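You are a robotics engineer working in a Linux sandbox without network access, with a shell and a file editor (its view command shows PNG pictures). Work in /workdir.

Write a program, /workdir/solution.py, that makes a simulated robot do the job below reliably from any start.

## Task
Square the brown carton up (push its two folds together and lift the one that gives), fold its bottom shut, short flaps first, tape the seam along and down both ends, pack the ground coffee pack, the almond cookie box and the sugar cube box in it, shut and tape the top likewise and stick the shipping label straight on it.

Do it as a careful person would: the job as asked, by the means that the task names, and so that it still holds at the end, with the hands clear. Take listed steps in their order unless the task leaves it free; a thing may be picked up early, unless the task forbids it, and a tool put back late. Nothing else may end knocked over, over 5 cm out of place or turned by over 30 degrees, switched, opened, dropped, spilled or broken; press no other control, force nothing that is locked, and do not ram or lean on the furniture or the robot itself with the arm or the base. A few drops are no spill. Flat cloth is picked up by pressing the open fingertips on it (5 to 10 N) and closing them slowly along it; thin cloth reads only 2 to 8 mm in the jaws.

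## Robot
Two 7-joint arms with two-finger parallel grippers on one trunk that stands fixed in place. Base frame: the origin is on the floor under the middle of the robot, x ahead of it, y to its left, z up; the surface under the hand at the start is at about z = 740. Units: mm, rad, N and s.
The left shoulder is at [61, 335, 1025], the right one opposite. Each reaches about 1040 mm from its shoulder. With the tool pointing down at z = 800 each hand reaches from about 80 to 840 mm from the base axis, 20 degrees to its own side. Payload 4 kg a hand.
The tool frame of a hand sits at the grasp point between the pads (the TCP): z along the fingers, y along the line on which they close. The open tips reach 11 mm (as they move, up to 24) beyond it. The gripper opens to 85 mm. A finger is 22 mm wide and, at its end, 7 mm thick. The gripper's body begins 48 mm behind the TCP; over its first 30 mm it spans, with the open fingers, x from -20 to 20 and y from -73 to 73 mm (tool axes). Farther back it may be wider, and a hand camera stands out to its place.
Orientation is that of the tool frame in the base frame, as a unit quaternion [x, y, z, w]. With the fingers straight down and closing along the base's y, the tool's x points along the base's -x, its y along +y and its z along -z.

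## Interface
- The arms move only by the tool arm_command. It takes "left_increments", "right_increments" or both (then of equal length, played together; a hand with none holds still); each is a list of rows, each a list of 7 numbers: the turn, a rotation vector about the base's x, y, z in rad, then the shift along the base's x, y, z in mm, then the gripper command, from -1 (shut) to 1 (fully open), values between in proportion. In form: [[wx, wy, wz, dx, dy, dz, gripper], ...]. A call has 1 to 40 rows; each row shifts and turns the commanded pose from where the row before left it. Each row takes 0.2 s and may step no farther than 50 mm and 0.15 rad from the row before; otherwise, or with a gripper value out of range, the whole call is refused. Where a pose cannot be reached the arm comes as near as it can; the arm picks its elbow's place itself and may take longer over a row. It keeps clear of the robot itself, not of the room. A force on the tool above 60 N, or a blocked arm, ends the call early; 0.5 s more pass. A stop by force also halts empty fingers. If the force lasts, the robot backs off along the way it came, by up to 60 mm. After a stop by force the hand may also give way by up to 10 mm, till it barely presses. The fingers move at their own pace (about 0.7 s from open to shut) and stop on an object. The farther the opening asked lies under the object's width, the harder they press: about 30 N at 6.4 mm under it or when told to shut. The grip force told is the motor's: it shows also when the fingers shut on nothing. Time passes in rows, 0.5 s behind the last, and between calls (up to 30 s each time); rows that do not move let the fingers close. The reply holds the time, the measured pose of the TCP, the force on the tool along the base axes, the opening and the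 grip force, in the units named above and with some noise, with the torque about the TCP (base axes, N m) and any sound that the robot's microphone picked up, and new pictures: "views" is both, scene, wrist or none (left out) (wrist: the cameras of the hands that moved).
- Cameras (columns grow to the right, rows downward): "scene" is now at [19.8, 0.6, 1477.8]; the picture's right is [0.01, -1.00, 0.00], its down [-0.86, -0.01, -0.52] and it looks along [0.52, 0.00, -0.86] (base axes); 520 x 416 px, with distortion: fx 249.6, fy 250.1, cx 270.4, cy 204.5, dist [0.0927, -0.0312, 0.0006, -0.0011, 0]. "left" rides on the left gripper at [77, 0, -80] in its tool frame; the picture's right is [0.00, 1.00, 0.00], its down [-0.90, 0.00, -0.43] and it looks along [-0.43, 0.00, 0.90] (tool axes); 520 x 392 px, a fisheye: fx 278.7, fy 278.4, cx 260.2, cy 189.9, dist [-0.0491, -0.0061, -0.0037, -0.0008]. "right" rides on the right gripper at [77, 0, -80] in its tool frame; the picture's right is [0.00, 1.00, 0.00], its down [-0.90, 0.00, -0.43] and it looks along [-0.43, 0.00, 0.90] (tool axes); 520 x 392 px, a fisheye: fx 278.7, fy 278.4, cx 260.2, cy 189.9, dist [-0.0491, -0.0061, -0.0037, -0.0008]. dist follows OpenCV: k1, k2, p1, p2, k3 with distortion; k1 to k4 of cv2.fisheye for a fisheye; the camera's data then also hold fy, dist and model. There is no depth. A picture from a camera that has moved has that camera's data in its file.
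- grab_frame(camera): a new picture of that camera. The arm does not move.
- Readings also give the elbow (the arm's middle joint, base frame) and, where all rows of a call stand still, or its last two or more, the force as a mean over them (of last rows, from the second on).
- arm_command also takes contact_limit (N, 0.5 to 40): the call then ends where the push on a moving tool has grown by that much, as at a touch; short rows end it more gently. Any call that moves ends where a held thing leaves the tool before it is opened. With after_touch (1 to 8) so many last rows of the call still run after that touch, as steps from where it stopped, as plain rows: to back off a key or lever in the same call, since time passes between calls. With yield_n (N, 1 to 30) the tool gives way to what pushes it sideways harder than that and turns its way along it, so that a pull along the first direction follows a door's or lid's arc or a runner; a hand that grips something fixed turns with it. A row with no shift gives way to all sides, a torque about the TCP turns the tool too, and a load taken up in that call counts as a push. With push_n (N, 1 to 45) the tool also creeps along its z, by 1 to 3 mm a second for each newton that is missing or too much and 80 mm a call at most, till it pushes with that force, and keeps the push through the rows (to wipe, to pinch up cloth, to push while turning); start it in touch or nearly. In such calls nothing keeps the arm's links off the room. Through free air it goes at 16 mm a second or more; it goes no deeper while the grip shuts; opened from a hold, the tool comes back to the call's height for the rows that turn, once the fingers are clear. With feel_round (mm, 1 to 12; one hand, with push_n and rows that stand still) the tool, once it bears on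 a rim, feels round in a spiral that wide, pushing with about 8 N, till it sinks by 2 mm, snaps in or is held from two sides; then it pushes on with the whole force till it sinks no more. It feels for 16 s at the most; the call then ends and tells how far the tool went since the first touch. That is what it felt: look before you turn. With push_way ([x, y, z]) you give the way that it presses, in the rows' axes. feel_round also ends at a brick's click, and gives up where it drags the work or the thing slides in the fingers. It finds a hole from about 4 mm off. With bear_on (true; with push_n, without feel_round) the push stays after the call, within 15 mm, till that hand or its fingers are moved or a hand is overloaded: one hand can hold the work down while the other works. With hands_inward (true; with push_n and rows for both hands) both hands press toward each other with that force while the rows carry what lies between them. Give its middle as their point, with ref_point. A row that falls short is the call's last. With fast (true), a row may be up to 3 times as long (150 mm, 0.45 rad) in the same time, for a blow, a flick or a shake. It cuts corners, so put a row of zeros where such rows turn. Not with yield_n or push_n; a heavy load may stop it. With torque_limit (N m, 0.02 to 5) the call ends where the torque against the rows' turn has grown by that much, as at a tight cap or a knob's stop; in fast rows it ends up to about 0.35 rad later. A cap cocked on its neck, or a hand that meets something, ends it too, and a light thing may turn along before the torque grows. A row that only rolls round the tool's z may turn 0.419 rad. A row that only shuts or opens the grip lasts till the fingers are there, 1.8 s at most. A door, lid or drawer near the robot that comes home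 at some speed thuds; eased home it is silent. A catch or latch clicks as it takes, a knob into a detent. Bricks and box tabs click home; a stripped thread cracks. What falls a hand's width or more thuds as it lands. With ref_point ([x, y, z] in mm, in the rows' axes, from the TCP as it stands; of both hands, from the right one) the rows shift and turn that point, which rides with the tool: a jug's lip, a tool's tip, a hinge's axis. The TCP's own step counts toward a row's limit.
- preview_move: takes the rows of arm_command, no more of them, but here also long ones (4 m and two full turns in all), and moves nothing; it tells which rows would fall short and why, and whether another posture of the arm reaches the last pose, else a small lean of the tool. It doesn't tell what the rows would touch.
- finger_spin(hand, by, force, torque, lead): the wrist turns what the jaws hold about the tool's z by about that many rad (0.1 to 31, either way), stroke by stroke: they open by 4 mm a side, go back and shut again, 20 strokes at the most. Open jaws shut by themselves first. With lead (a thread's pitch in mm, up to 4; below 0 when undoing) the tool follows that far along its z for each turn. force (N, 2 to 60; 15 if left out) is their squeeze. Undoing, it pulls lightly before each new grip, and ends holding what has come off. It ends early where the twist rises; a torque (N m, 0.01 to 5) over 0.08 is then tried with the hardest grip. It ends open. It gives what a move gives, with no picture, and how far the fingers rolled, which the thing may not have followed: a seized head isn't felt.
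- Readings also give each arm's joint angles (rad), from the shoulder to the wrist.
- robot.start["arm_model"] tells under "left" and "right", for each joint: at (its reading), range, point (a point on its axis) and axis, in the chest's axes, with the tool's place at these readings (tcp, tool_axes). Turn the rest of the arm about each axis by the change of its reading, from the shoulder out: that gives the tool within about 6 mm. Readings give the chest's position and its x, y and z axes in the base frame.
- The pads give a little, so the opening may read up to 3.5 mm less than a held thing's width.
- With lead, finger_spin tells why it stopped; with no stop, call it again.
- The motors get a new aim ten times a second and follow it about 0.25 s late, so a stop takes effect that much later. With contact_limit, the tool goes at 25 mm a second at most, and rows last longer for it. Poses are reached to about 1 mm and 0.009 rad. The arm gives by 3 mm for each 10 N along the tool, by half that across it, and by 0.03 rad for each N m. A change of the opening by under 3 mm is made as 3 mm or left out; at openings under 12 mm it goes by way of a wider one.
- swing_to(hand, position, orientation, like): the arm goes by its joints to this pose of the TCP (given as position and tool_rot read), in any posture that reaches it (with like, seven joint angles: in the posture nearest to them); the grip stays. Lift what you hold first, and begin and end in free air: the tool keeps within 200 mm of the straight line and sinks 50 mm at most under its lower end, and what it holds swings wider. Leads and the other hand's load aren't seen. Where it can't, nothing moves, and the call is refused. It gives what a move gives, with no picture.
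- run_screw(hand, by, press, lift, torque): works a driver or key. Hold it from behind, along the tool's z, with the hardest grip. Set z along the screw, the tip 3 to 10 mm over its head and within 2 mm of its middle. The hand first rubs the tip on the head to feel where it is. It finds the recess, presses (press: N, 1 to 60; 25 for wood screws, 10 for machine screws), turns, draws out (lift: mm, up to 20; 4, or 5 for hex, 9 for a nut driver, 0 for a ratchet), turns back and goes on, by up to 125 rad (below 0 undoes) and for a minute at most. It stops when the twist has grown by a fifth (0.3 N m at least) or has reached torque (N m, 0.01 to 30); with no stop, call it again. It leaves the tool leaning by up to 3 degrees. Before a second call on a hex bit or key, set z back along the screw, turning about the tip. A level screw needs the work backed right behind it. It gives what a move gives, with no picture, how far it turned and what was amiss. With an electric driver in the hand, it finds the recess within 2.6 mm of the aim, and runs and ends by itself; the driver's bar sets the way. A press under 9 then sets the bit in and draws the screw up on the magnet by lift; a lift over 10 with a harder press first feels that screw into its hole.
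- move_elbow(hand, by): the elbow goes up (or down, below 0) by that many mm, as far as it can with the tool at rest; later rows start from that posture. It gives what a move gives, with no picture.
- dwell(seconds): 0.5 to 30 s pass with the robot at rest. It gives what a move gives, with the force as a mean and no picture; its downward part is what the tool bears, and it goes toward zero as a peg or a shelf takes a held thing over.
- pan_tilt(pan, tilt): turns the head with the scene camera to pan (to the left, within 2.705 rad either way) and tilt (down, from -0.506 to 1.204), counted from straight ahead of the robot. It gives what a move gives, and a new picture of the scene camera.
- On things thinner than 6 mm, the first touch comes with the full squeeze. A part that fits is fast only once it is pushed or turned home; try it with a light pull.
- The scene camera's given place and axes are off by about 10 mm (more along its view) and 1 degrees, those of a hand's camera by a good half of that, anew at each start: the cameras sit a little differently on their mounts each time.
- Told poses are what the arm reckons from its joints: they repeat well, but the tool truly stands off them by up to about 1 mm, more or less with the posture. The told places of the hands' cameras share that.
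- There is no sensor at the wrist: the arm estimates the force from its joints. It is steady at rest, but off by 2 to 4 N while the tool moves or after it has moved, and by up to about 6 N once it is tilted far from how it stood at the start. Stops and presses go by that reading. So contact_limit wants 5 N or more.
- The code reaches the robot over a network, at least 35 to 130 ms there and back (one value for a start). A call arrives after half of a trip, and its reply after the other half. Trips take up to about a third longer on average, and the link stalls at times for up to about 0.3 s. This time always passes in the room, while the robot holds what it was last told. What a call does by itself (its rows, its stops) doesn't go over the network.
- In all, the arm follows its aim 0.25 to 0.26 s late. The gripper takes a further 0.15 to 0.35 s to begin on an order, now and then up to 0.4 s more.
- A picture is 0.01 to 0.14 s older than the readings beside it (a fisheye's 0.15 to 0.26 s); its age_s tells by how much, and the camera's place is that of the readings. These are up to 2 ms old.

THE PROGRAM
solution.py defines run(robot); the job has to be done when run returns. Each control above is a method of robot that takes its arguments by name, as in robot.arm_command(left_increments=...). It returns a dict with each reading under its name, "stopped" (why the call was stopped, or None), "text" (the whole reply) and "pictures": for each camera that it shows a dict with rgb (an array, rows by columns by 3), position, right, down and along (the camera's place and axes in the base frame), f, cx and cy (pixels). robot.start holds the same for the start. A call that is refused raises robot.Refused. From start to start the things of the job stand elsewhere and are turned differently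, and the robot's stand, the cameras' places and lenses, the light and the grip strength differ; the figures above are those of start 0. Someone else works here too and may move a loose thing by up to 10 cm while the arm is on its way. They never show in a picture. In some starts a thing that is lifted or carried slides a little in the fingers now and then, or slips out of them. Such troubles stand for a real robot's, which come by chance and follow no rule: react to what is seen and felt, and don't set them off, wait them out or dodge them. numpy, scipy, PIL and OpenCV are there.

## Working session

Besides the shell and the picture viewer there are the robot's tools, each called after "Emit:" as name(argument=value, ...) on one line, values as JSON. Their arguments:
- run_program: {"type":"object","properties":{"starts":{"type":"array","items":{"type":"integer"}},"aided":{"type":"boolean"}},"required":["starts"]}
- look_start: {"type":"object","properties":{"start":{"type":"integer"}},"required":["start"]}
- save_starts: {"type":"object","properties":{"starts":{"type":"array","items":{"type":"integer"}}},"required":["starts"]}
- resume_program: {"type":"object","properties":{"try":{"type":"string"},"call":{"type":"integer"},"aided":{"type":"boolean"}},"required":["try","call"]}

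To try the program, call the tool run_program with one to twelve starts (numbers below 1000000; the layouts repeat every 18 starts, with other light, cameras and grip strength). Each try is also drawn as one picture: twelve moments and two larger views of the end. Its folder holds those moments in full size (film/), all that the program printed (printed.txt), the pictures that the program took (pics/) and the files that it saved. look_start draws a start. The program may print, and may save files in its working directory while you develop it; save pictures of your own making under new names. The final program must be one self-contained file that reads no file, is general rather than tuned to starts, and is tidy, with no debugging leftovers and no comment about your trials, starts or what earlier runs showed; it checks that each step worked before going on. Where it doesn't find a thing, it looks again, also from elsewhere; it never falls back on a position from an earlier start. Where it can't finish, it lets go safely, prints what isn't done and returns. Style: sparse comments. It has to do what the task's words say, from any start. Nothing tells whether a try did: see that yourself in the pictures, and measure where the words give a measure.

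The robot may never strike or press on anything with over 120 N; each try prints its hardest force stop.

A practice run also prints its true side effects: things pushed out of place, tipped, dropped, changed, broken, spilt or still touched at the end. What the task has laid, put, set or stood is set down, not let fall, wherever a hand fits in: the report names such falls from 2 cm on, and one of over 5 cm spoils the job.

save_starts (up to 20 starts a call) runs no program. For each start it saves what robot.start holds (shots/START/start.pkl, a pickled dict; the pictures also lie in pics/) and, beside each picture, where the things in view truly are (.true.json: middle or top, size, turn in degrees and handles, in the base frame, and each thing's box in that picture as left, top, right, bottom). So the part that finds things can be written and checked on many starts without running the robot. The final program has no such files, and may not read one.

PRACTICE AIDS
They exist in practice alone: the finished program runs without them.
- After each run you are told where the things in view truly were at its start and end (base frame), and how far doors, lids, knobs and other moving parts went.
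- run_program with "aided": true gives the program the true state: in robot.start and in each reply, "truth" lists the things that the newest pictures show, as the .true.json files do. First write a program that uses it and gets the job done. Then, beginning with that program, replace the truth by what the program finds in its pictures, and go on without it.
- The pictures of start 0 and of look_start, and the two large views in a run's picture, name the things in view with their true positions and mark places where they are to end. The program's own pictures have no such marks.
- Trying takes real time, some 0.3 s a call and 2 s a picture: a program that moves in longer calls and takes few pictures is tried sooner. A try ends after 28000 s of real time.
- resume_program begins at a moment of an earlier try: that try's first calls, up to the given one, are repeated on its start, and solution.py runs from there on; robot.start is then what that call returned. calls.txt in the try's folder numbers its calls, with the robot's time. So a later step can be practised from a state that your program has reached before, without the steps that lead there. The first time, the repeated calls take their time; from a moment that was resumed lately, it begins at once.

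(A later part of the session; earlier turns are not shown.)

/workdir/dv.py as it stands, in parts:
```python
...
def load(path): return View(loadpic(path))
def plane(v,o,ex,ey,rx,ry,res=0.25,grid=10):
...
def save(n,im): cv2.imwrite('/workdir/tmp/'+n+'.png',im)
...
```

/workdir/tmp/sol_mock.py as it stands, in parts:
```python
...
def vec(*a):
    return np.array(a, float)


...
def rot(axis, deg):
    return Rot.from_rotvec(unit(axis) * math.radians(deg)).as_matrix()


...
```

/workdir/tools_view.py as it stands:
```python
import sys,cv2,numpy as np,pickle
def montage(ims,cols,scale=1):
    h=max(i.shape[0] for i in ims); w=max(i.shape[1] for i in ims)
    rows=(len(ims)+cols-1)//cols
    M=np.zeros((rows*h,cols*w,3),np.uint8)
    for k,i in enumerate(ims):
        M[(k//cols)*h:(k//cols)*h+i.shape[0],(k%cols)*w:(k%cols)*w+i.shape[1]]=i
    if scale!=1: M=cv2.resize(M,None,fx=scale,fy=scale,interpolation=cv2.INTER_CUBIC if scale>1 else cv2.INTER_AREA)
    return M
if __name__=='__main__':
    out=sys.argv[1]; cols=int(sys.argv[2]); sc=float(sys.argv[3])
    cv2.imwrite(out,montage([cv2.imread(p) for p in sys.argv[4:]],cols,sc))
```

```bash
cd /workdir && ./lg 023_start9 20 200 135 | grep -v "T failed"
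```

```text
#29 square:939 t=43 |l 663,-7,950 F0,-0,-1 w50 |r 664,-91,957 F-2,-1,12 w50
   T taken c=667,-20,839 yaw=90.0 tilt=109 bw=72 lw=109 rw=109
#31 square:941 t=45 |l 663,53,980 F0,-1,-1 w50 |r 666,-126,936 F-0,-1,7 w50
   T bent c=669,-34,829 yaw=90.0 tilt=122 bw=58 lw=122 rw=122
   T held c=669,-34,829 yaw=90.0 tilt=123 bw=58 lw=122 rw=122
#35 square:945 t=67 |l 663,53,980 F0,-1,-1 w50 |r 664,-19,1006 F2,2,1 w50
   T free c=667,53,838 yaw=-89.0 tilt=73 bw=107 lw=73 rw=73
== 2 standing it bottom up  call 36 t=67 box 664 -44 0.0
#37 stand:982 t=71 |l 430,227,1000 F-1,-0,-0 w85 |r 629,-45,1090 F-1,0,0 w85
   T lying c=667,53,838 yaw=-89.0 tilt=73 bw=107 lw=73 rw=73
   box off by [ 3.8 24.7] 0.6
   try 540 -170 16 cost 12 ease 0.20
#40 carry:963 t=75 |l 666,119,956 F2,-4,-0 w60 |r 669,-157,956 F1,2,1 w60
#41 carry:964 t=77 |l 667,97,896 F2,-3,0 w60 |r 668,-134,895 F1,2,0 w60
#42 carry:967 t=79 |l 669,72,897 F2,3,1 w61 |r 670,-112,896 F-0,-6,1 w61
   squeeze 7.3 at -6
#43 carry:974 t=86 |l 566,-64,884 F-0,5,-2 w60 |r 616,-247,887 F0,-6,1 w61
#44 carry:975 t=88 |l 566,-64,873 F1,6,1 w61 |r 616,-248,875 F2,-8,1 w61
   T set c=522,-102,862 yaw=-163.0 tilt=90 bw=92 lw=88 rw=88
#46 carry:977 t=89 |l 560,-56,874 F0,-3,-0 w60 |r 619,-255,874 F-1,0,0 w60
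#47 carry:978 t=90 |l 547,-5,1003 F0,-2,0 w60 |r 633,-306,1004 F-0,1,0 w60
   posture right 0.13 -> 0.47 [ 0.11  0.25 -0.3   1.36  0.1   1.35 -0.12]
#48 stand:986 t=95 |l 430,100,1003 F2,-0,-1 w85 |r 507,-179,1122 F0,0,1 w85
#49 stand:986 t=96 |l 430,100,1003 F1,-0,0 w85 |r 507,-180,1122 F-1,-0,1 w85
#50 stand:986 t=97 |l 429,100,1003 F1,0,0 w85 |r 506,-180,1123 F-0,-0,1 w85
   T open, bottom up c=520,-102,861 yaw=-163.0 tilt=90 bw=93 lw=87 rw=87
   box off by [ 0.8 -1.1] 0.8
== 3 folding the bottom  call 52 t=97 box 541 -171 17.0
#53 shut:1015 t=100 |l 414,-209,1026 F0,-2,-2 w0 |r 668,-133,1027 F-1,0,0 w0
#54 shut:1016 t=102 |l 413,-209,978 F0,-0,1 w0 |r 668,-132,977 F-1,-0,1 w0
#55 shut:1017 t=106 |l 489,-187,922 F0,-1,6 w0 |r 594,-156,920 F1,-0,4 w0
   T short c=523,-102,861 yaw=-164.0 tilt=90 bb=-2 bw=93 lb=111 lw=87 rb=106 rw=87
#57 shut:1021 t=110 |l 507,-62,974 F1,-3,-1 w60 |r 551,-208,972 F-0,-1,0 w85
#58 shut:1022 t=111 |l 508,-62,974 F2,-3,-1 w60 |r 553,-207,906 F0,0,5 w86
   T pressed c=522,-102,861 yaw=-164.0 tilt=90 bw=93 lb=108 lw=87 rb=104 rw=87
#60 shut:1024 t=114 |l 532,-140,941 F1,-2,9 w62 |r 553,-206,905 F-0,1,4 w85
   T long 1 c=526,-120,861 yaw=-163.0 tilt=90 bt=10 bw=93 fb=75 lb=107 lw=87 rb=104 rw=87
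#62 shut:1026 t=117 |l 532,-139,940 F0,-2,7 w61 |r 574,-280,974 F0,1,-1 w60
#63 shut:1027 t=121 |l 531,-137,935 F0,0,4 w61 |r 553,-207,938 F2,-5,8 w61
   T long 2 c=520,-99,859 yaw=-163.0 tilt=89 bb=84 bw=93 fb=87 ft=14 lb=90 lw=87 rb=90 rw=87
#65 shut:1031 t=124 |l 474,-149,1020 F2,2,1 w85 |r 603,-371,1042 F-2,-0,0 w60
#66 shut:1032 t=126 |l 486,-188,980 F0,0,-0 w85 |r 603,-371,1042 F-2,-0,1 w60
#67 shut:1034 t=128 |l 487,-189,927 F0,2,15 w88 |r 602,-371,1042 F-2,-0,1 w60
   T span 15.1 c=518,-98,861 yaw=-163.0 tilt=90 bb=84 bw=93 fb=89 lb=90 lw=87 rb=90 rw=87
   T shut, bottom up c=518,-98,861 yaw=-163.0 tilt=90 bb=84 bw=93 fb=89 lb=90 lw=87 rb=90 rw=87
   box off by [-0.7  4.4] 0.0
== 4 taping the bottom  call 70 t=128 box 539 -167 17.0
#71 fetch_gun:1048 t=131 |l 487,-189,926 F0,2,14 w88 |r 581,-439,879 F1,0,1 w55
#73 fetch_gun:1051 t=132 |l 487,-189,926 F0,2,14 w88 |r 582,-439,820 F-1,-1,-1 w55
#74 fetch_gun:1052 t=135 |l 486,-189,926 F0,2,14 w88 |r 581,-439,770 F0,-1,-0 w55
#75 fetch_gun:1052 t=137 |l 486,-189,926 F0,2,14 w88 |r 582,-440,771 F1,-1,1 w22
#76 fetch_gun:1053 t=140 |l 486,-189,926 F0,2,13 w88 |r 581,-440,1040 F1,-0,-3 w22
   gun droop 36.0 grip [-54.8 -17.4  -5.3]
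   posture right 0.07 -> 0.35 [-0.59  0.97 -1.2   0.73 -0.09  1.6  -1.29]
#78 tape:1082 t=143 |l 486,-189,926 F0,1,13 w88 |r 646,-234,1176 F0,1,-4 w22
#79 tape:1082 t=146 |l 486,-189,926 F0,2,13 w88 |r 645,-233,1177 F0,1,-3 w22
#80 tape:1082 t=147 |l 486,-189,926 F0,2,13 w88 |r 645,-234,1178 F-0,1,-3 w22
#81 tape:1083 t=149 |l 486,-189,926 F0,2,13 w88 |r 630,-134,1060 F-1,1,-4 w22
   roller 139.2 -1.6 126.0 lean -22.1  aim 138.0 126.0  F [-0.5  1.2 -3.5]
   gun droop 35.8 grip [-54.3 -17.1  -5.6]
#83 tape:1085 t=152 |l 486,-190,932 F2,1,8 w88 |r 603,-142,1062 F1,1,-4 w22 STOP row 10 (right hand): touch as was asked; the
   roller 117.8 -0.4 130.0 lean -24.0  aim 102.0 126.0  F [ 1.1  1.  -3.6]
#84 tape:1089 t=154 |l 484,-192,932 F-1,1,8 w88 |r 601,-143,1062 F4,2,-1 w22
   roller 114.2 -0.5 129.6 lean -23.5  aim 107.0 126.0  F [ 4.5  0.8 -0.6]
#85 tape:1090 t=157 |l 484,-192,932 F-1,1,8 w88 |r 598,-143,1110 F0,0,-4 w22
   roller 105.4 -0.7 175.9 lean -21.8  aim 107.0 176.0  F [ 0.2  0.3 -3.9]
#86 tape:1091 t=159 |l 482,-193,933 F-4,-0,9 w88 |r 576,-151,1118 F6,2,-3 w23
   roller 90.3 -1.5 186.1 lean -24.2  aim 80.0 182.5  F [ 6.1 -0.3 -3.2]
   T on top c=508,-105,863 yaw=-164.0 tilt=90 bb=73 bw=89 fb=81 lb=89 lw=91 rb=89 rw=91
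#88 tape:1094 t=163 |l 519,-104,956 F1,-1,0 w85 |r 573,-151,1116 F1,1,-3 w22
#89 tape:1095 t=165 |l 518,-104,932 F0,-1,0 w85 |r 573,-151,1116 F1,1,-3 w22
   T side c=491,-110,861 yaw=-162.0 tilt=90 bb=51 bw=90 fb=51 lb=87 lw=90 rb=87 rw=90
   gun droop 35.9 grip [-55.6 -17.2  -5.9]
#92 tape:1098 t=168 |l 518,-104,932 F1,-1,-0 w85 |r 496,-173,1117 F1,0,-4 w22
   roller 0.6 -1.4 182.3 lean -22.1  aim 0.0 182.5  F [ 1.1  0.1 -3.9]
#93 tape:1099 t=174 |l 519,-104,932 F0,-2,-1 w85 |r 319,-229,1072 F-0,1,-4 w22
   roller -96.7 -0.2 182.9 lean -51.1  aim -96.0 182.5  F [ 0.1  1.  -4. ]
   T near c=258,-182,771 yaw=-133.0 tilt=66 bb=50 bw=90 fb=52 lb=87 lw=90 rb=87
#95 tape:1102 t=177 |l 519,-104,932 F0,-2,-1 w85 |r 309,-231,1057 F-1,1,-5 w22
   roller -106.5 0.9 168.2 lean -51.1  aim -107.0 168.0  F [-0.3  1.3 -4.6]
#96 tape:1103 t=179 |l 519,-104,932 F0,-2,-1 w85 |r 308,-231,1030 F0,1,-4 w22
   roller -107.7 -1.1 140.5 lean -50.8  aim -107.0 141.0  F [ 0.5  1.  -4.2]
#97 tape:1104 t=181 |l 519,-104,932 F0,-2,-1 w85 |r 308,-231,1001 F-1,2,-4 w22
   roller -107.5 0.2 111.7 lean -50.9  aim -107.0 112.0  F [-0.7  1.8 -4.3]
   T down c=258,-182,771 yaw=-133.0 tilt=66 bb=50 bw=90 fb=52 lb=87 lw=90 rb=87 rw=90
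#99 tape:1107 t=183 |l 519,-104,932 F0,-2,-0 w85 |r 322,-227,1012 F1,1,-4 w22
   roller -105.0 1.1 112.8 lean -46.4  aim -107.0 112.0  F [ 1.2  0.6 -3.8]
#100 tape:1107 t=185 |l 519,-104,932 F1,-2,-1 w85 |r 332,-225,1020 F1,-0,-4 w22
   roller -108.1 -0.3 111.8 lean -42.0  aim -108.3 112.0  F [ 0.8 -0.4 -4.2]
#101 tape:1107 t=186 |l 519,-104,932 F1,-2,-0 w85 |r 341,-221,1027 F-1,2,-2 w22
   roller -109.8 -0.5 111.6 lean -38.0  aim -109.7 112.0  F [ 0.1  2.4 -2.4]
#102 tape:1107 t=188 |l 519,-104,932 F1,-2,-0 w85 |r 352,-218,1034 F1,1,-3 w22
   roller -111.6 0.5 112.0 lean -33.7  aim -111.0 112.0  F [ 1.2  0.4 -2.8]
#103 tape:1110 t=190 |l 519,-104,932 F1,-2,-1 w85 |r 324,-226,1028 F1,2,-3 w22
   roller -134.1 -0.3 110.3 lean -36.2  aim -135.0 110.0  F [ 1.3  1.8 -3. ]
   T cut c=258,-182,771 yaw=-133.0 tilt=66 bb=50 bw=90 fb=53 lb=87 lt=2 lw=90 rb=87 rw=90
#105 tape:1112 t=192 |l 518,-104,932 F1,-2,-1 w85 |r 460,-363,1128 F1,1,-3 w22
   roller -80.7 -170.0 195.5 lean -24.8  aim -80.0 196.0  F [ 1.1  0.6 -3.3]
#106 tape:1114 t=194 |l 495,-27,1042 F-0,-0,-1 w85 |r 459,-363,1128 F1,1,-3 w22
#107 return_gun:1065 t=197 |l 496,-28,1042 F0,-2,-0 w85 |r 570,-440,1017 F1,0,-3 w22
#108 return_gun:1066 t=198 |l 496,-28,1042 F-0,-2,-0 w85 |r 568,-440,907 F0,-1,-3 w22
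#109 return_gun:1067 t=202 |l 495,-28,1042 F1,-2,-1 w85 |r 569,-440,771 F-3,-0,7 w22
#110 return_gun:1068 t=205 |l 495,-28,1042 F1,-2,-1 w85 |r 569,-440,772 F-1,-0,1 w55
#111 return_gun:1069 t=206 |l 495,-28,1042 F0,-2,-1 w85 |r 569,-440,878 F1,-1,-0 w55
== 5 turning the carton over  call 112 t=206 box 539 -167 17.0
#113 flip:989 t=210 |l 430,102,1053 F-1,-1,0 w85 |r 506,-177,1057 F-0,-2,-1 w85
   T shut, bottom up c=259,-185,773 yaw=-137.0 tilt=68 bb=50 bw=90 fb=54 lb=87 lw=90 rb=87
   box off by [-241.6   -0.2] 26.0
   try 540 -170 20 cost 12 ease 0.50
   posture left -1.00 -> 0.05 [ 0.6   0.35 -1.2   2.07 -1.77 -0.91 -1.79]
#116 carry:963 t=213 |l 429,101,1101 F-1,-1,0 w85 |r 403,-341,1031 F1,0,2 w60
#117 carry:963 t=221 |l 212,-135,1090 F1,-1,-0 w85 |r 403,-340,1031 F1,1,1 w60
#118 carry:963 t=223 |l 212,-136,920 F2,-1,-1 w60 |r 404,-340,919 F0,0,2 w60
#119 carry:964 t=224 |l 229,-151,859 F0,-1,-1 w60 |r 388,-324,860 F1,1,1 w60
#120 carry:967 t=227 |l 240,-170,859 F-10,6,-1 w67 |r 375,-306,860 F11,-6,-0 w62
   squeeze 11.9 at -6
#121 carry:974 t=234 |l 469,-31,982 F2,1,1 w62 |r 477,-225,991 F-0,-4,3 w61 STOP row 32 (left hand): the held thing left the tool; the 
FAILED the held thing slipped out | run:1217 flip:991 carry:974 both:410 play:396
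```

```bash
cd /workdir && cat mont.py; python3 - <<'E'
import json,glob
ls=[json.loads(l) for l in open('/workdir/runs/023_start9/seen.jsonl')]
ps=sorted(glob.glob('/workdir/runs/023_start9/pics/*.png'))[3:]
print(' '.join('%s=%s'%(p.split('/')[-1][:-4],d['tag'].replace('peek ','')) for p,d in zip(ps,ls)))
E
sed -n '/def tape/,$p' dev/e6.py | head -80; grep -v '^        q' runs/021_start22/log.txt | cut -c1-150 | head -50
```

```text
import sys,glob,cv2,numpy as np
run=sys.argv[1]; names=sys.argv[2:]
ims=[]
for n in names:
    crop=None
    if ':' in n: n,c=n.split(':'); crop=[int(x) for x in c.split(',')]
    im=cv2.imread(glob.glob(f'/workdir/runs/{run}/pics/{n}*.png')[0])
    if crop: im=im[crop[1]:crop[3],crop[0]:crop[2]]
    s=330/im.shape[0]; ims.append(cv2.resize(im,None,fx=s,fy=s,interpolation=cv2.INTER_CUBIC if s>1 else cv2.INTER_AREA)[:330])
rows=[np.hstack(ims[i:i+3]) for i in range(0,len(ims),3)]
W=max(r.shape[1] for r in rows)
cv2.imwrite('/workdir/tmp/m.png',np.vstack([np.pad(r,((0,0),(0,W-r.shape[1]),(0,0))) for r in rows]))
003_left=calibrate 004_right=calibrate 005_scene=survey 007_left=closer 008_right=closer 011_left=find flat carton 012_right=find flat carton 013_scene=find flat carton 019_left=find flat carton 020_right=find flat carton 021_scene=find flat carton 023_left=find flat carton 024_right=find flat carton 026_scene=find flat carton 033_scene=open 036_scene=taken 038_scene=bent 041_scene=held 043_scene=free 045_right=carton lying 046_scene=carton lying 054_scene=set 061_right=carton open, bottom up 062_scene=carton open, bottom up 067_scene=short 070_scene=pressed 072_scene=long 1 076_scene=long 2 081_scene=span 15.1 082_left=carton shut, bottom up 083_scene=carton shut, bottom up 085_right=find tape gun 091_right=gun 097_right=gun 103_scene=on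 top 106_scene=side 107_right=gun 111_scene=near 115_scene=down 121_scene=cut 130_right=find tape gun 132_right=carton shut, bottom up 133_scene=carton shut, bottom up 142_scene=failed 143_left=failed 144_right=failed
span t=116.2 |l 437,-204,921 F-2.5,-0.8,23.2 w88 |r 418,-462,1069 F-0.8,0.7,-1.6 w22
   T  c=471,-117,861 yaw=-164.0 tilt=90 bb=90 bt=2 bw=88 fb=90 lb=90 lw=92 rb=90 rt=0 rw=92
th 0 0.41039285866096264
   ready right 0.25 0.41 [-0.69  0.97 -1.2   0.79 -0.11  1.67 -1.32]
ready t=122.7 |l 437,-204,921 F-2.2,-1.1,23.2 w88 |r 615,-277,1167 F0.3,0.1,-1.2 w22
before wall t=125.7 |l 437,-204,921 F-2.3,-1.1,23.2 w88 |r 650,-132,1065 F-0.9,0.9,-1.1 w22
   gun tau 34.0 grip at [-58. -17.  -6.] tilt 89 d [ 78. -17.  53.]
touch t=128.0 heard=rip |l 437,-204,921 F-2.4,-1.1,23.4 w88 |r 627,-141,1065 F3.4,3.6,-2.8 w22
      >> heard: rip
wall 110.14801281234082
press t=129.9 |l 437,-204,921 F-2.4,-1.2,23.4 w88 |r 624,-141,1066 F3.1,2.5,-3.1 w22
up t=132.7 heard=rip |l 437,-204,921 F-2.4,-1.3,23.3 w88 |r 623,-142,1117 F3.4,2.9,0.1 w23
      >> heard: rip
on top t=135.4 heard=rip, rip |l 437,-204,921 F-2.1,-1.4,23.2 w88 |r 598,-149,1125 F2.8,2.5,5.7 w22
      >> heard: rip, rip
   T  c=471,-117,861 yaw=-164.0 tilt=90 bb=90 bw=88 fb=90 ft=-0 lb=90 lw=92 rb=90 rt=0 rw=92
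   gun tau 34.1 grip at [-58. -17.  -6.] tilt 89 d [ 77. -18.  52.]
   ready left -0.07 -0.06 [ 0.69  1.11 -1.2   0.65  1.02  1.72 -1.56]
left off t=138.4 |l 380,-114,962 F-1.2,0.4,-0.7 w85 |r 598,-149,1125 F2.6,2.6,6.8 w22
   T  c=471,-116,861 yaw=-164.0 tilt=90 bb=90 bw=88 fb=90 ft=0 lb=90 lw=92 rb=90 rt=0 rw=92
   ready left 0.50 0.50 None
side t=144.3 |l 474,-121,928 F-1.9,1.8,23.8 w86 |r 598,-149,1125 F1.9,1.8,6.3 w22
   T  c=472,-119,861 yaw=-164.0 tilt=90 bb=90 bw=88 fb=90 ft=-2 lb=90 lw=92 rb=90 rt=0 rw=92
lay t=146.7 heard=rip |l 473,-122,928 F-2.1,1.5,23.8 w86 |r 559,-159,1125 F1.4,1.7,5.6 w22
      >> heard: rip
lay t=150.6 heard=rip, rip |l 473,-122,928 F-2.1,1.0,23.5 w86 |r 458,-189,1127 F3.0,2.3,7.8 w22
      >> heard: rip, rip
lay t=153.6 heard=rip, rip |l 473,-122,928 F-2.2,1.0,23.5 w86 |r 384,-210,1126 F3.3,0.7,6.6 w22
      >> heard: rip, rip
   gun tau 33.7 grip at [-58. -17.  -6.] tilt 89 d [ 78. -18.  52.]
start t=153.6 heard=rip, rip |l 473,-122,928 F-2.2,1.0,23.5 w86 |r 384,-210,1126 F3.3,0.7,6.6 w22
      >> heard: rip, rip
   roller -89.9 0.6 185.7 th -15.1
tilted t=158.0 heard=rip, rip |l 473,-122,928 F-2.2,1.2,23.6 w86 |r 272,-242,1082 F-0.9,0.5,2.2 w22
      >> heard: rip, rip
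   roller -100.7 1.3 184.2 th -48.0
corner t=159.9 |l 473,-122,928 F-2.4,1.4,23.7 w86 |r 263,-244,1073 F-0.1,2.7,-1.2 w22
   roller -110.7 3.6 174.2 th -47.5
   T  c=472,-119,861 yaw=-164.0 tilt=90 bb=90 bw=88 fb=90 ft=-2 lb=90 lw=92 rb=90 rt=0 rw=92
down t=163.1 |l 473,-122,928 F-2.4,1.4,23.6 w86 |r 263,-244,1006 F-2.6,1.7,-1.2 w22
   roller -110.3 2.5 108.4 th -47.8
   T  c=472,-119,861 yaw=-164.0 tilt=90 bb=90 bw=88 fb=90 ft=-2 lb=90 lw=92 rb=90 rt=0 rw=92
cut -42 t=165.1 heard=snap |l 473,-122,928 F-2.1,1.2,23.5 w86 |r 277,-239,1018 F-6.0,0.4,0.5 w22
      >> heard: snap
   roller -111.3 4.8 108.2 th -42.0
   T  c=472,-119,861 yaw=-164.0 tilt=90 bb=90 bw=88 fb=90 ft=-2 lb=90 lw=92 rb=90 rt=0 rw=92
cut -37 t=167.1 |l 473,-122,928 F-1.8,1.3,23.3 w86 |r 288,-234,1028 F-11.4,-2.9,6.6 w22
   roller -117.1 8.9 108.2 th -36.3
   T  c=472,-119,861 yaw=-164.0 tilt=90 bb=90 bw=88 fb=90 ft=-2 lb=90 lw=92 rb=90 rt=0 rw=92
cut -32 t=169.1 |l 475,-121,928 F0.0,1.3,23.0 w86 |r 302,-229,1038 F-15.0,-3.5,9.8 w23
```

```bash
cd /workdir && python3 mont.py 023_start9 082_left 097_right 107_right 081_scene:220,90,460,280 103_scene:220,90,460,280 106_scene:220,90,460,280; grep -n "heard" runs/023_start9/log.txt | cut -c1-100; grep -n "span" dev/e4.py dev/e5.py dev/e6.py | head
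```

```text
dev/e4.py:40:    span = at(tool(-Z, e1), (0, 0, 11), top + Z * 4 - e1 * 45, 85)
dev/e4.py:41:    b.play({"left": [flap_pose(*long["left"], 60), shifted(flap_pose(*long["left"], 45), Z * 40), shifted(span, Z * 90 + e2 * 40)],
dev/e4.py:44:    b.play({"left": [shifted(span, Z * 50)]})
dev/e4.py:45:    b.go("left", span[0] - Z * 8, step=12, settle=3); show(b, "span")
dev/e5.py:40:    span = at(tool(-Z, e1), (0, 0, 11), top + Z * 4 - e1 * 45, 85)
dev/e5.py:41:    b.play({"left": [flap_pose(*long["left"], 60), shifted(flap_pose(*long["left"], 45), Z * 40), shifted(span, Z * 90 + e2 * 40)],
dev/e5.py:44:    b.play({"left": [shifted(span, Z * 50)]})
dev/e5.py:45:    b.go("left", span[0] - Z * 8, step=12, settle=3); show(b, "span")
dev/e5.py:89:    b.go("left", vec(437, -203, 912), step=4, settle=3); show(b, "span")
dev/e6.py:40:    span = at(tool(-Z, e1), (0, 0, 11), top + Z * 4 - e1 * 45, 85)
```

View /workdir/tmp/m.png

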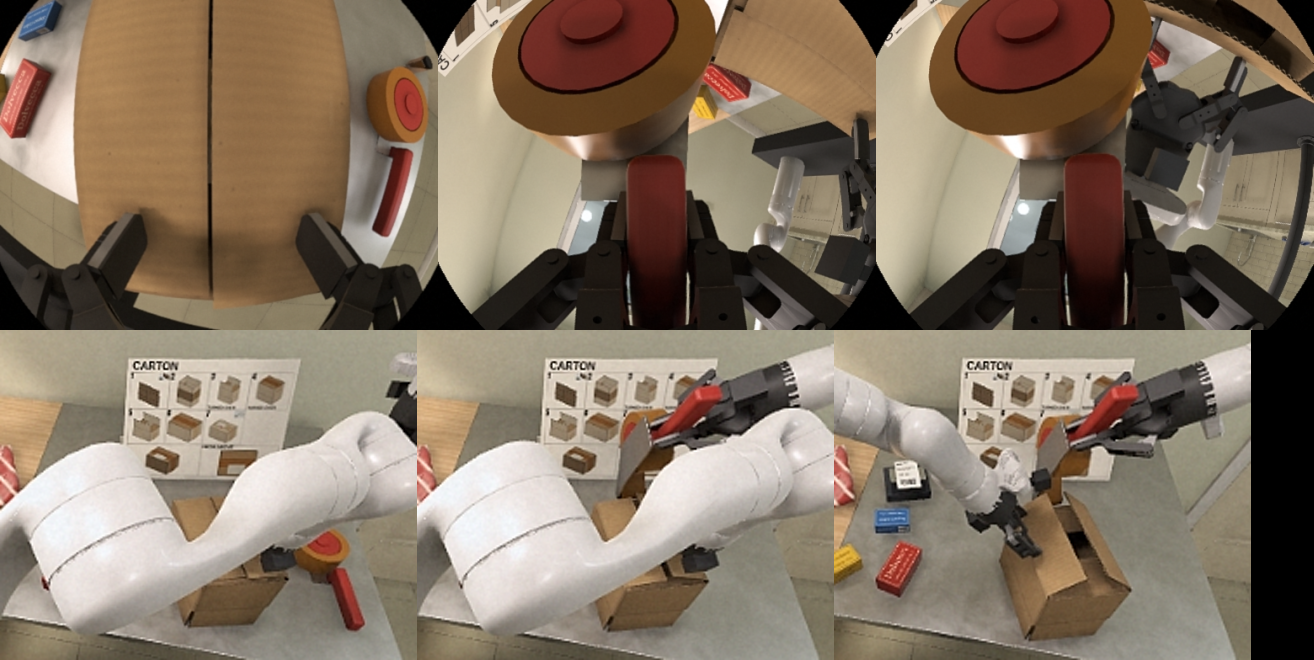

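```bash
cd /workdir && python3 - <<'E'
from dv import *
R=rot(Z,2)
ims=[]
for p in ('085_right','130_right'):
  v=load('/workdir/runs/023_start9/pics/'+p)
  o=vec(624,-422,0) if p[0]=='0' else vec(613,-421,0)
  for z in (743,):
    ims.append(plane(v,o+Z*z,R[:,0],R[:,1],(-60,170),(-90,80),0.35))
v=load('/workdir/runs/023_start14/pics/008_right'); R=rot(Z,1)
ims[1]=plane(v,vec(515,-456,743),R[:,0],R[:,1],(-60,170),(-90,80),0.35)
save('a',np.hstack(ims))
E
```

```text
(no output)
```

View /workdir/tmp/a.png

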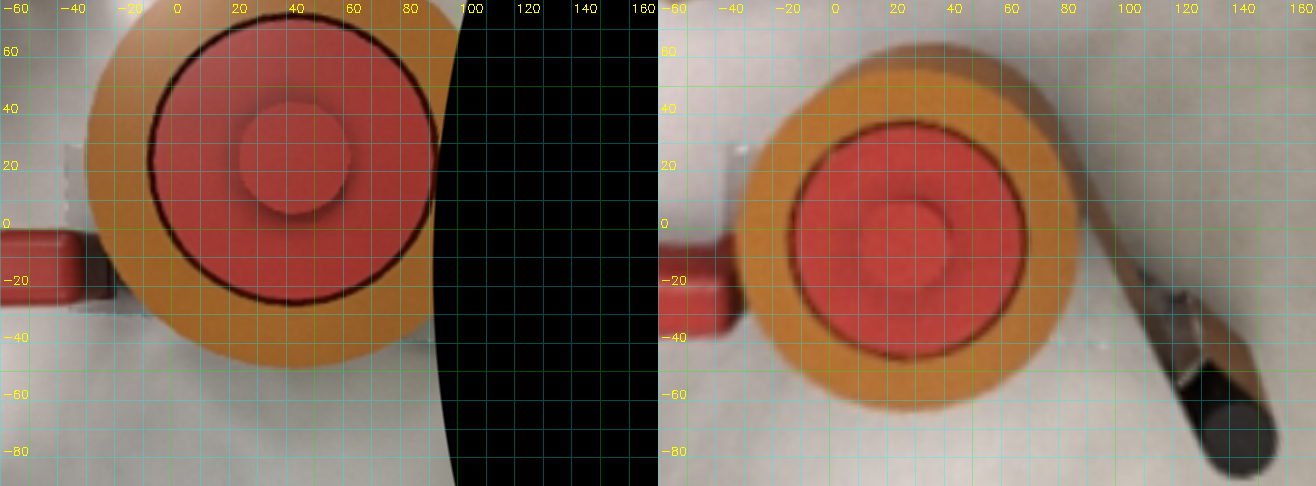

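```bash
cd /workdir && grep -n -B1 -A4 '"side"' dev/e5.py dev/e6.py | cut -c1-220; grep -h "STOP\|stopped" runs/023_start9/calls.txt runs/023_start14/calls.txt | cut -c1-400 | head -5; head -c 600 runs/023_start9/calls.txt
```

```text
dev/e5.py-126-    b.ready({"left": [shifted(side, Z * 40 + e2 * 50), side]})
dev/e5.py:127:    b.play({"left": [shifted(side, Z * 15), shifted(side, -Z * 10)]}, step=10, settle=2); show(b, "side")
dev/e5.py-128-    peek(b)
dev/e5.py-129-    for x, t in ((40, th), (-30, -10), (-90, -15)):
dev/e5.py-130-        b.play({"right": [pose(x, top + r, t)]}, step=8, settle=2); show(b, "lay")
dev/e5.py-131-        peek(b)
--
dev/e6.py-123-    b.ready({"left": [shifted(side, Z * 40 + e2 * 50), side]})
dev/e6.py:124:    b.play({"left": [shifted(side, Z * 15), shifted(side, -Z * 10)]}, step=10, settle=2); show(b, "side")
dev/e6.py-125-    peek(b)
dev/e6.py-126-    for x, t in ((40, th), (-30, -10), (-90, -15)):
dev/e6.py-127-        b.play({"right": [pose(x, top + r, t)]}, step=8, settle=2); show(b, "lay")
dev/e6.py-128-    return b
1 5.4 s arm_command
2 5.5 s grab_frame
3 5.6 s grab_frame
4 5.8 s grab_frame
5 9.0 s arm_command
6 9.1 s grab_frame
7 9.2 s grab_frame
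8 12.8 s arm_command
9 12.9 s grab_frame
10 13.1 s grab_frame
11 13.2 s grab_frame
12 14.4 s arm_command
13 16.0 s arm_command
14 18.0 s arm_command
15 19.5 s arm_command
16 19.6 s grab_frame
17 19.7 s grab_frame
18 19.8 s grab_frame
19 24.7 s arm_command
20 24.8 s grab_frame
21 24.9 s grab_frame
22 25.0 s grab_frame
23 25.9 s arm_command
24 29.0 s arm_command
25 30.9 s arm_command
26 39.0 s arm_command
27 39.2 s grab_frame
28 41.4 s arm_command
29 43.2 s arm_c
```

```bash
cd /workdir && grep -n "side = " dev/e6.py | cut -c1-220; grep -h "STOP" runs/0*/log.txt | sed 's/.*STOP//' | cut -c1-260 | sort | uniq | awk '{print length($0) "\t" $0}' | sort -rn | head -4; grep -rh "commanded pose" runs/00*/printed.txt | cut -c1-400 | sort | uniq | head -4
```

```text
117:    side = at(tool(-Z - e2 * 0.9, e2), (0, 0, tip(85)), c + e2 * 60 + Z * (top + 7), 85)
142	:stopped in row 6 (left hand): the arm was blocked; the commanded pose  |l 418,-224,904 F-3.7,-10.7,57.2 w51 |r 474,-518,965 F1.4,-0.4,0.3 w50
141	:stopped in row 7 (right hand): the force on the tool changed by as muc |l 420,-118,822 F-2.1,-0.6,-0.3 w85 |r 513,-215,960 F1.7,0.9,-1.8 w22
141	:stopped in row 7 (right hand): the force on the tool changed by as muc |l 401,-90,771 F-1.4,-0.4,3.1 w60 |r 576,-217,928 F-0.1,-1.0,-1.0 w22
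141	:stopped in row 3 (right hand): the force on the tool passed its limit  |l 473,-112,966 F-6.5,15.5,6.3 w70 |r 507,-278,966 F1.9,-12.7,9.1 w67
touch left t=6.7 STOP:stopped in row 10 (left hand): the force on the tool changed by as much as was asked; the commanded pose now lies on the row's line, as far along as the tool got | l [391 -16 764] F[0.1 0.  1.5] w0 | r [ 509 -380  787] F[0.4 1.7 0.4] w0
touch right t=10.1 STOP:stopped in row 7 (right hand): the force on the tool changed by as much as was asked; the commanded pose now lies on the row's line, as far along as the tool got | l [391 -16 766] F[0.5 0.8 0.8] w0 | r [ 509 -380  773] F[0.2 2.4 0.4] w0
```

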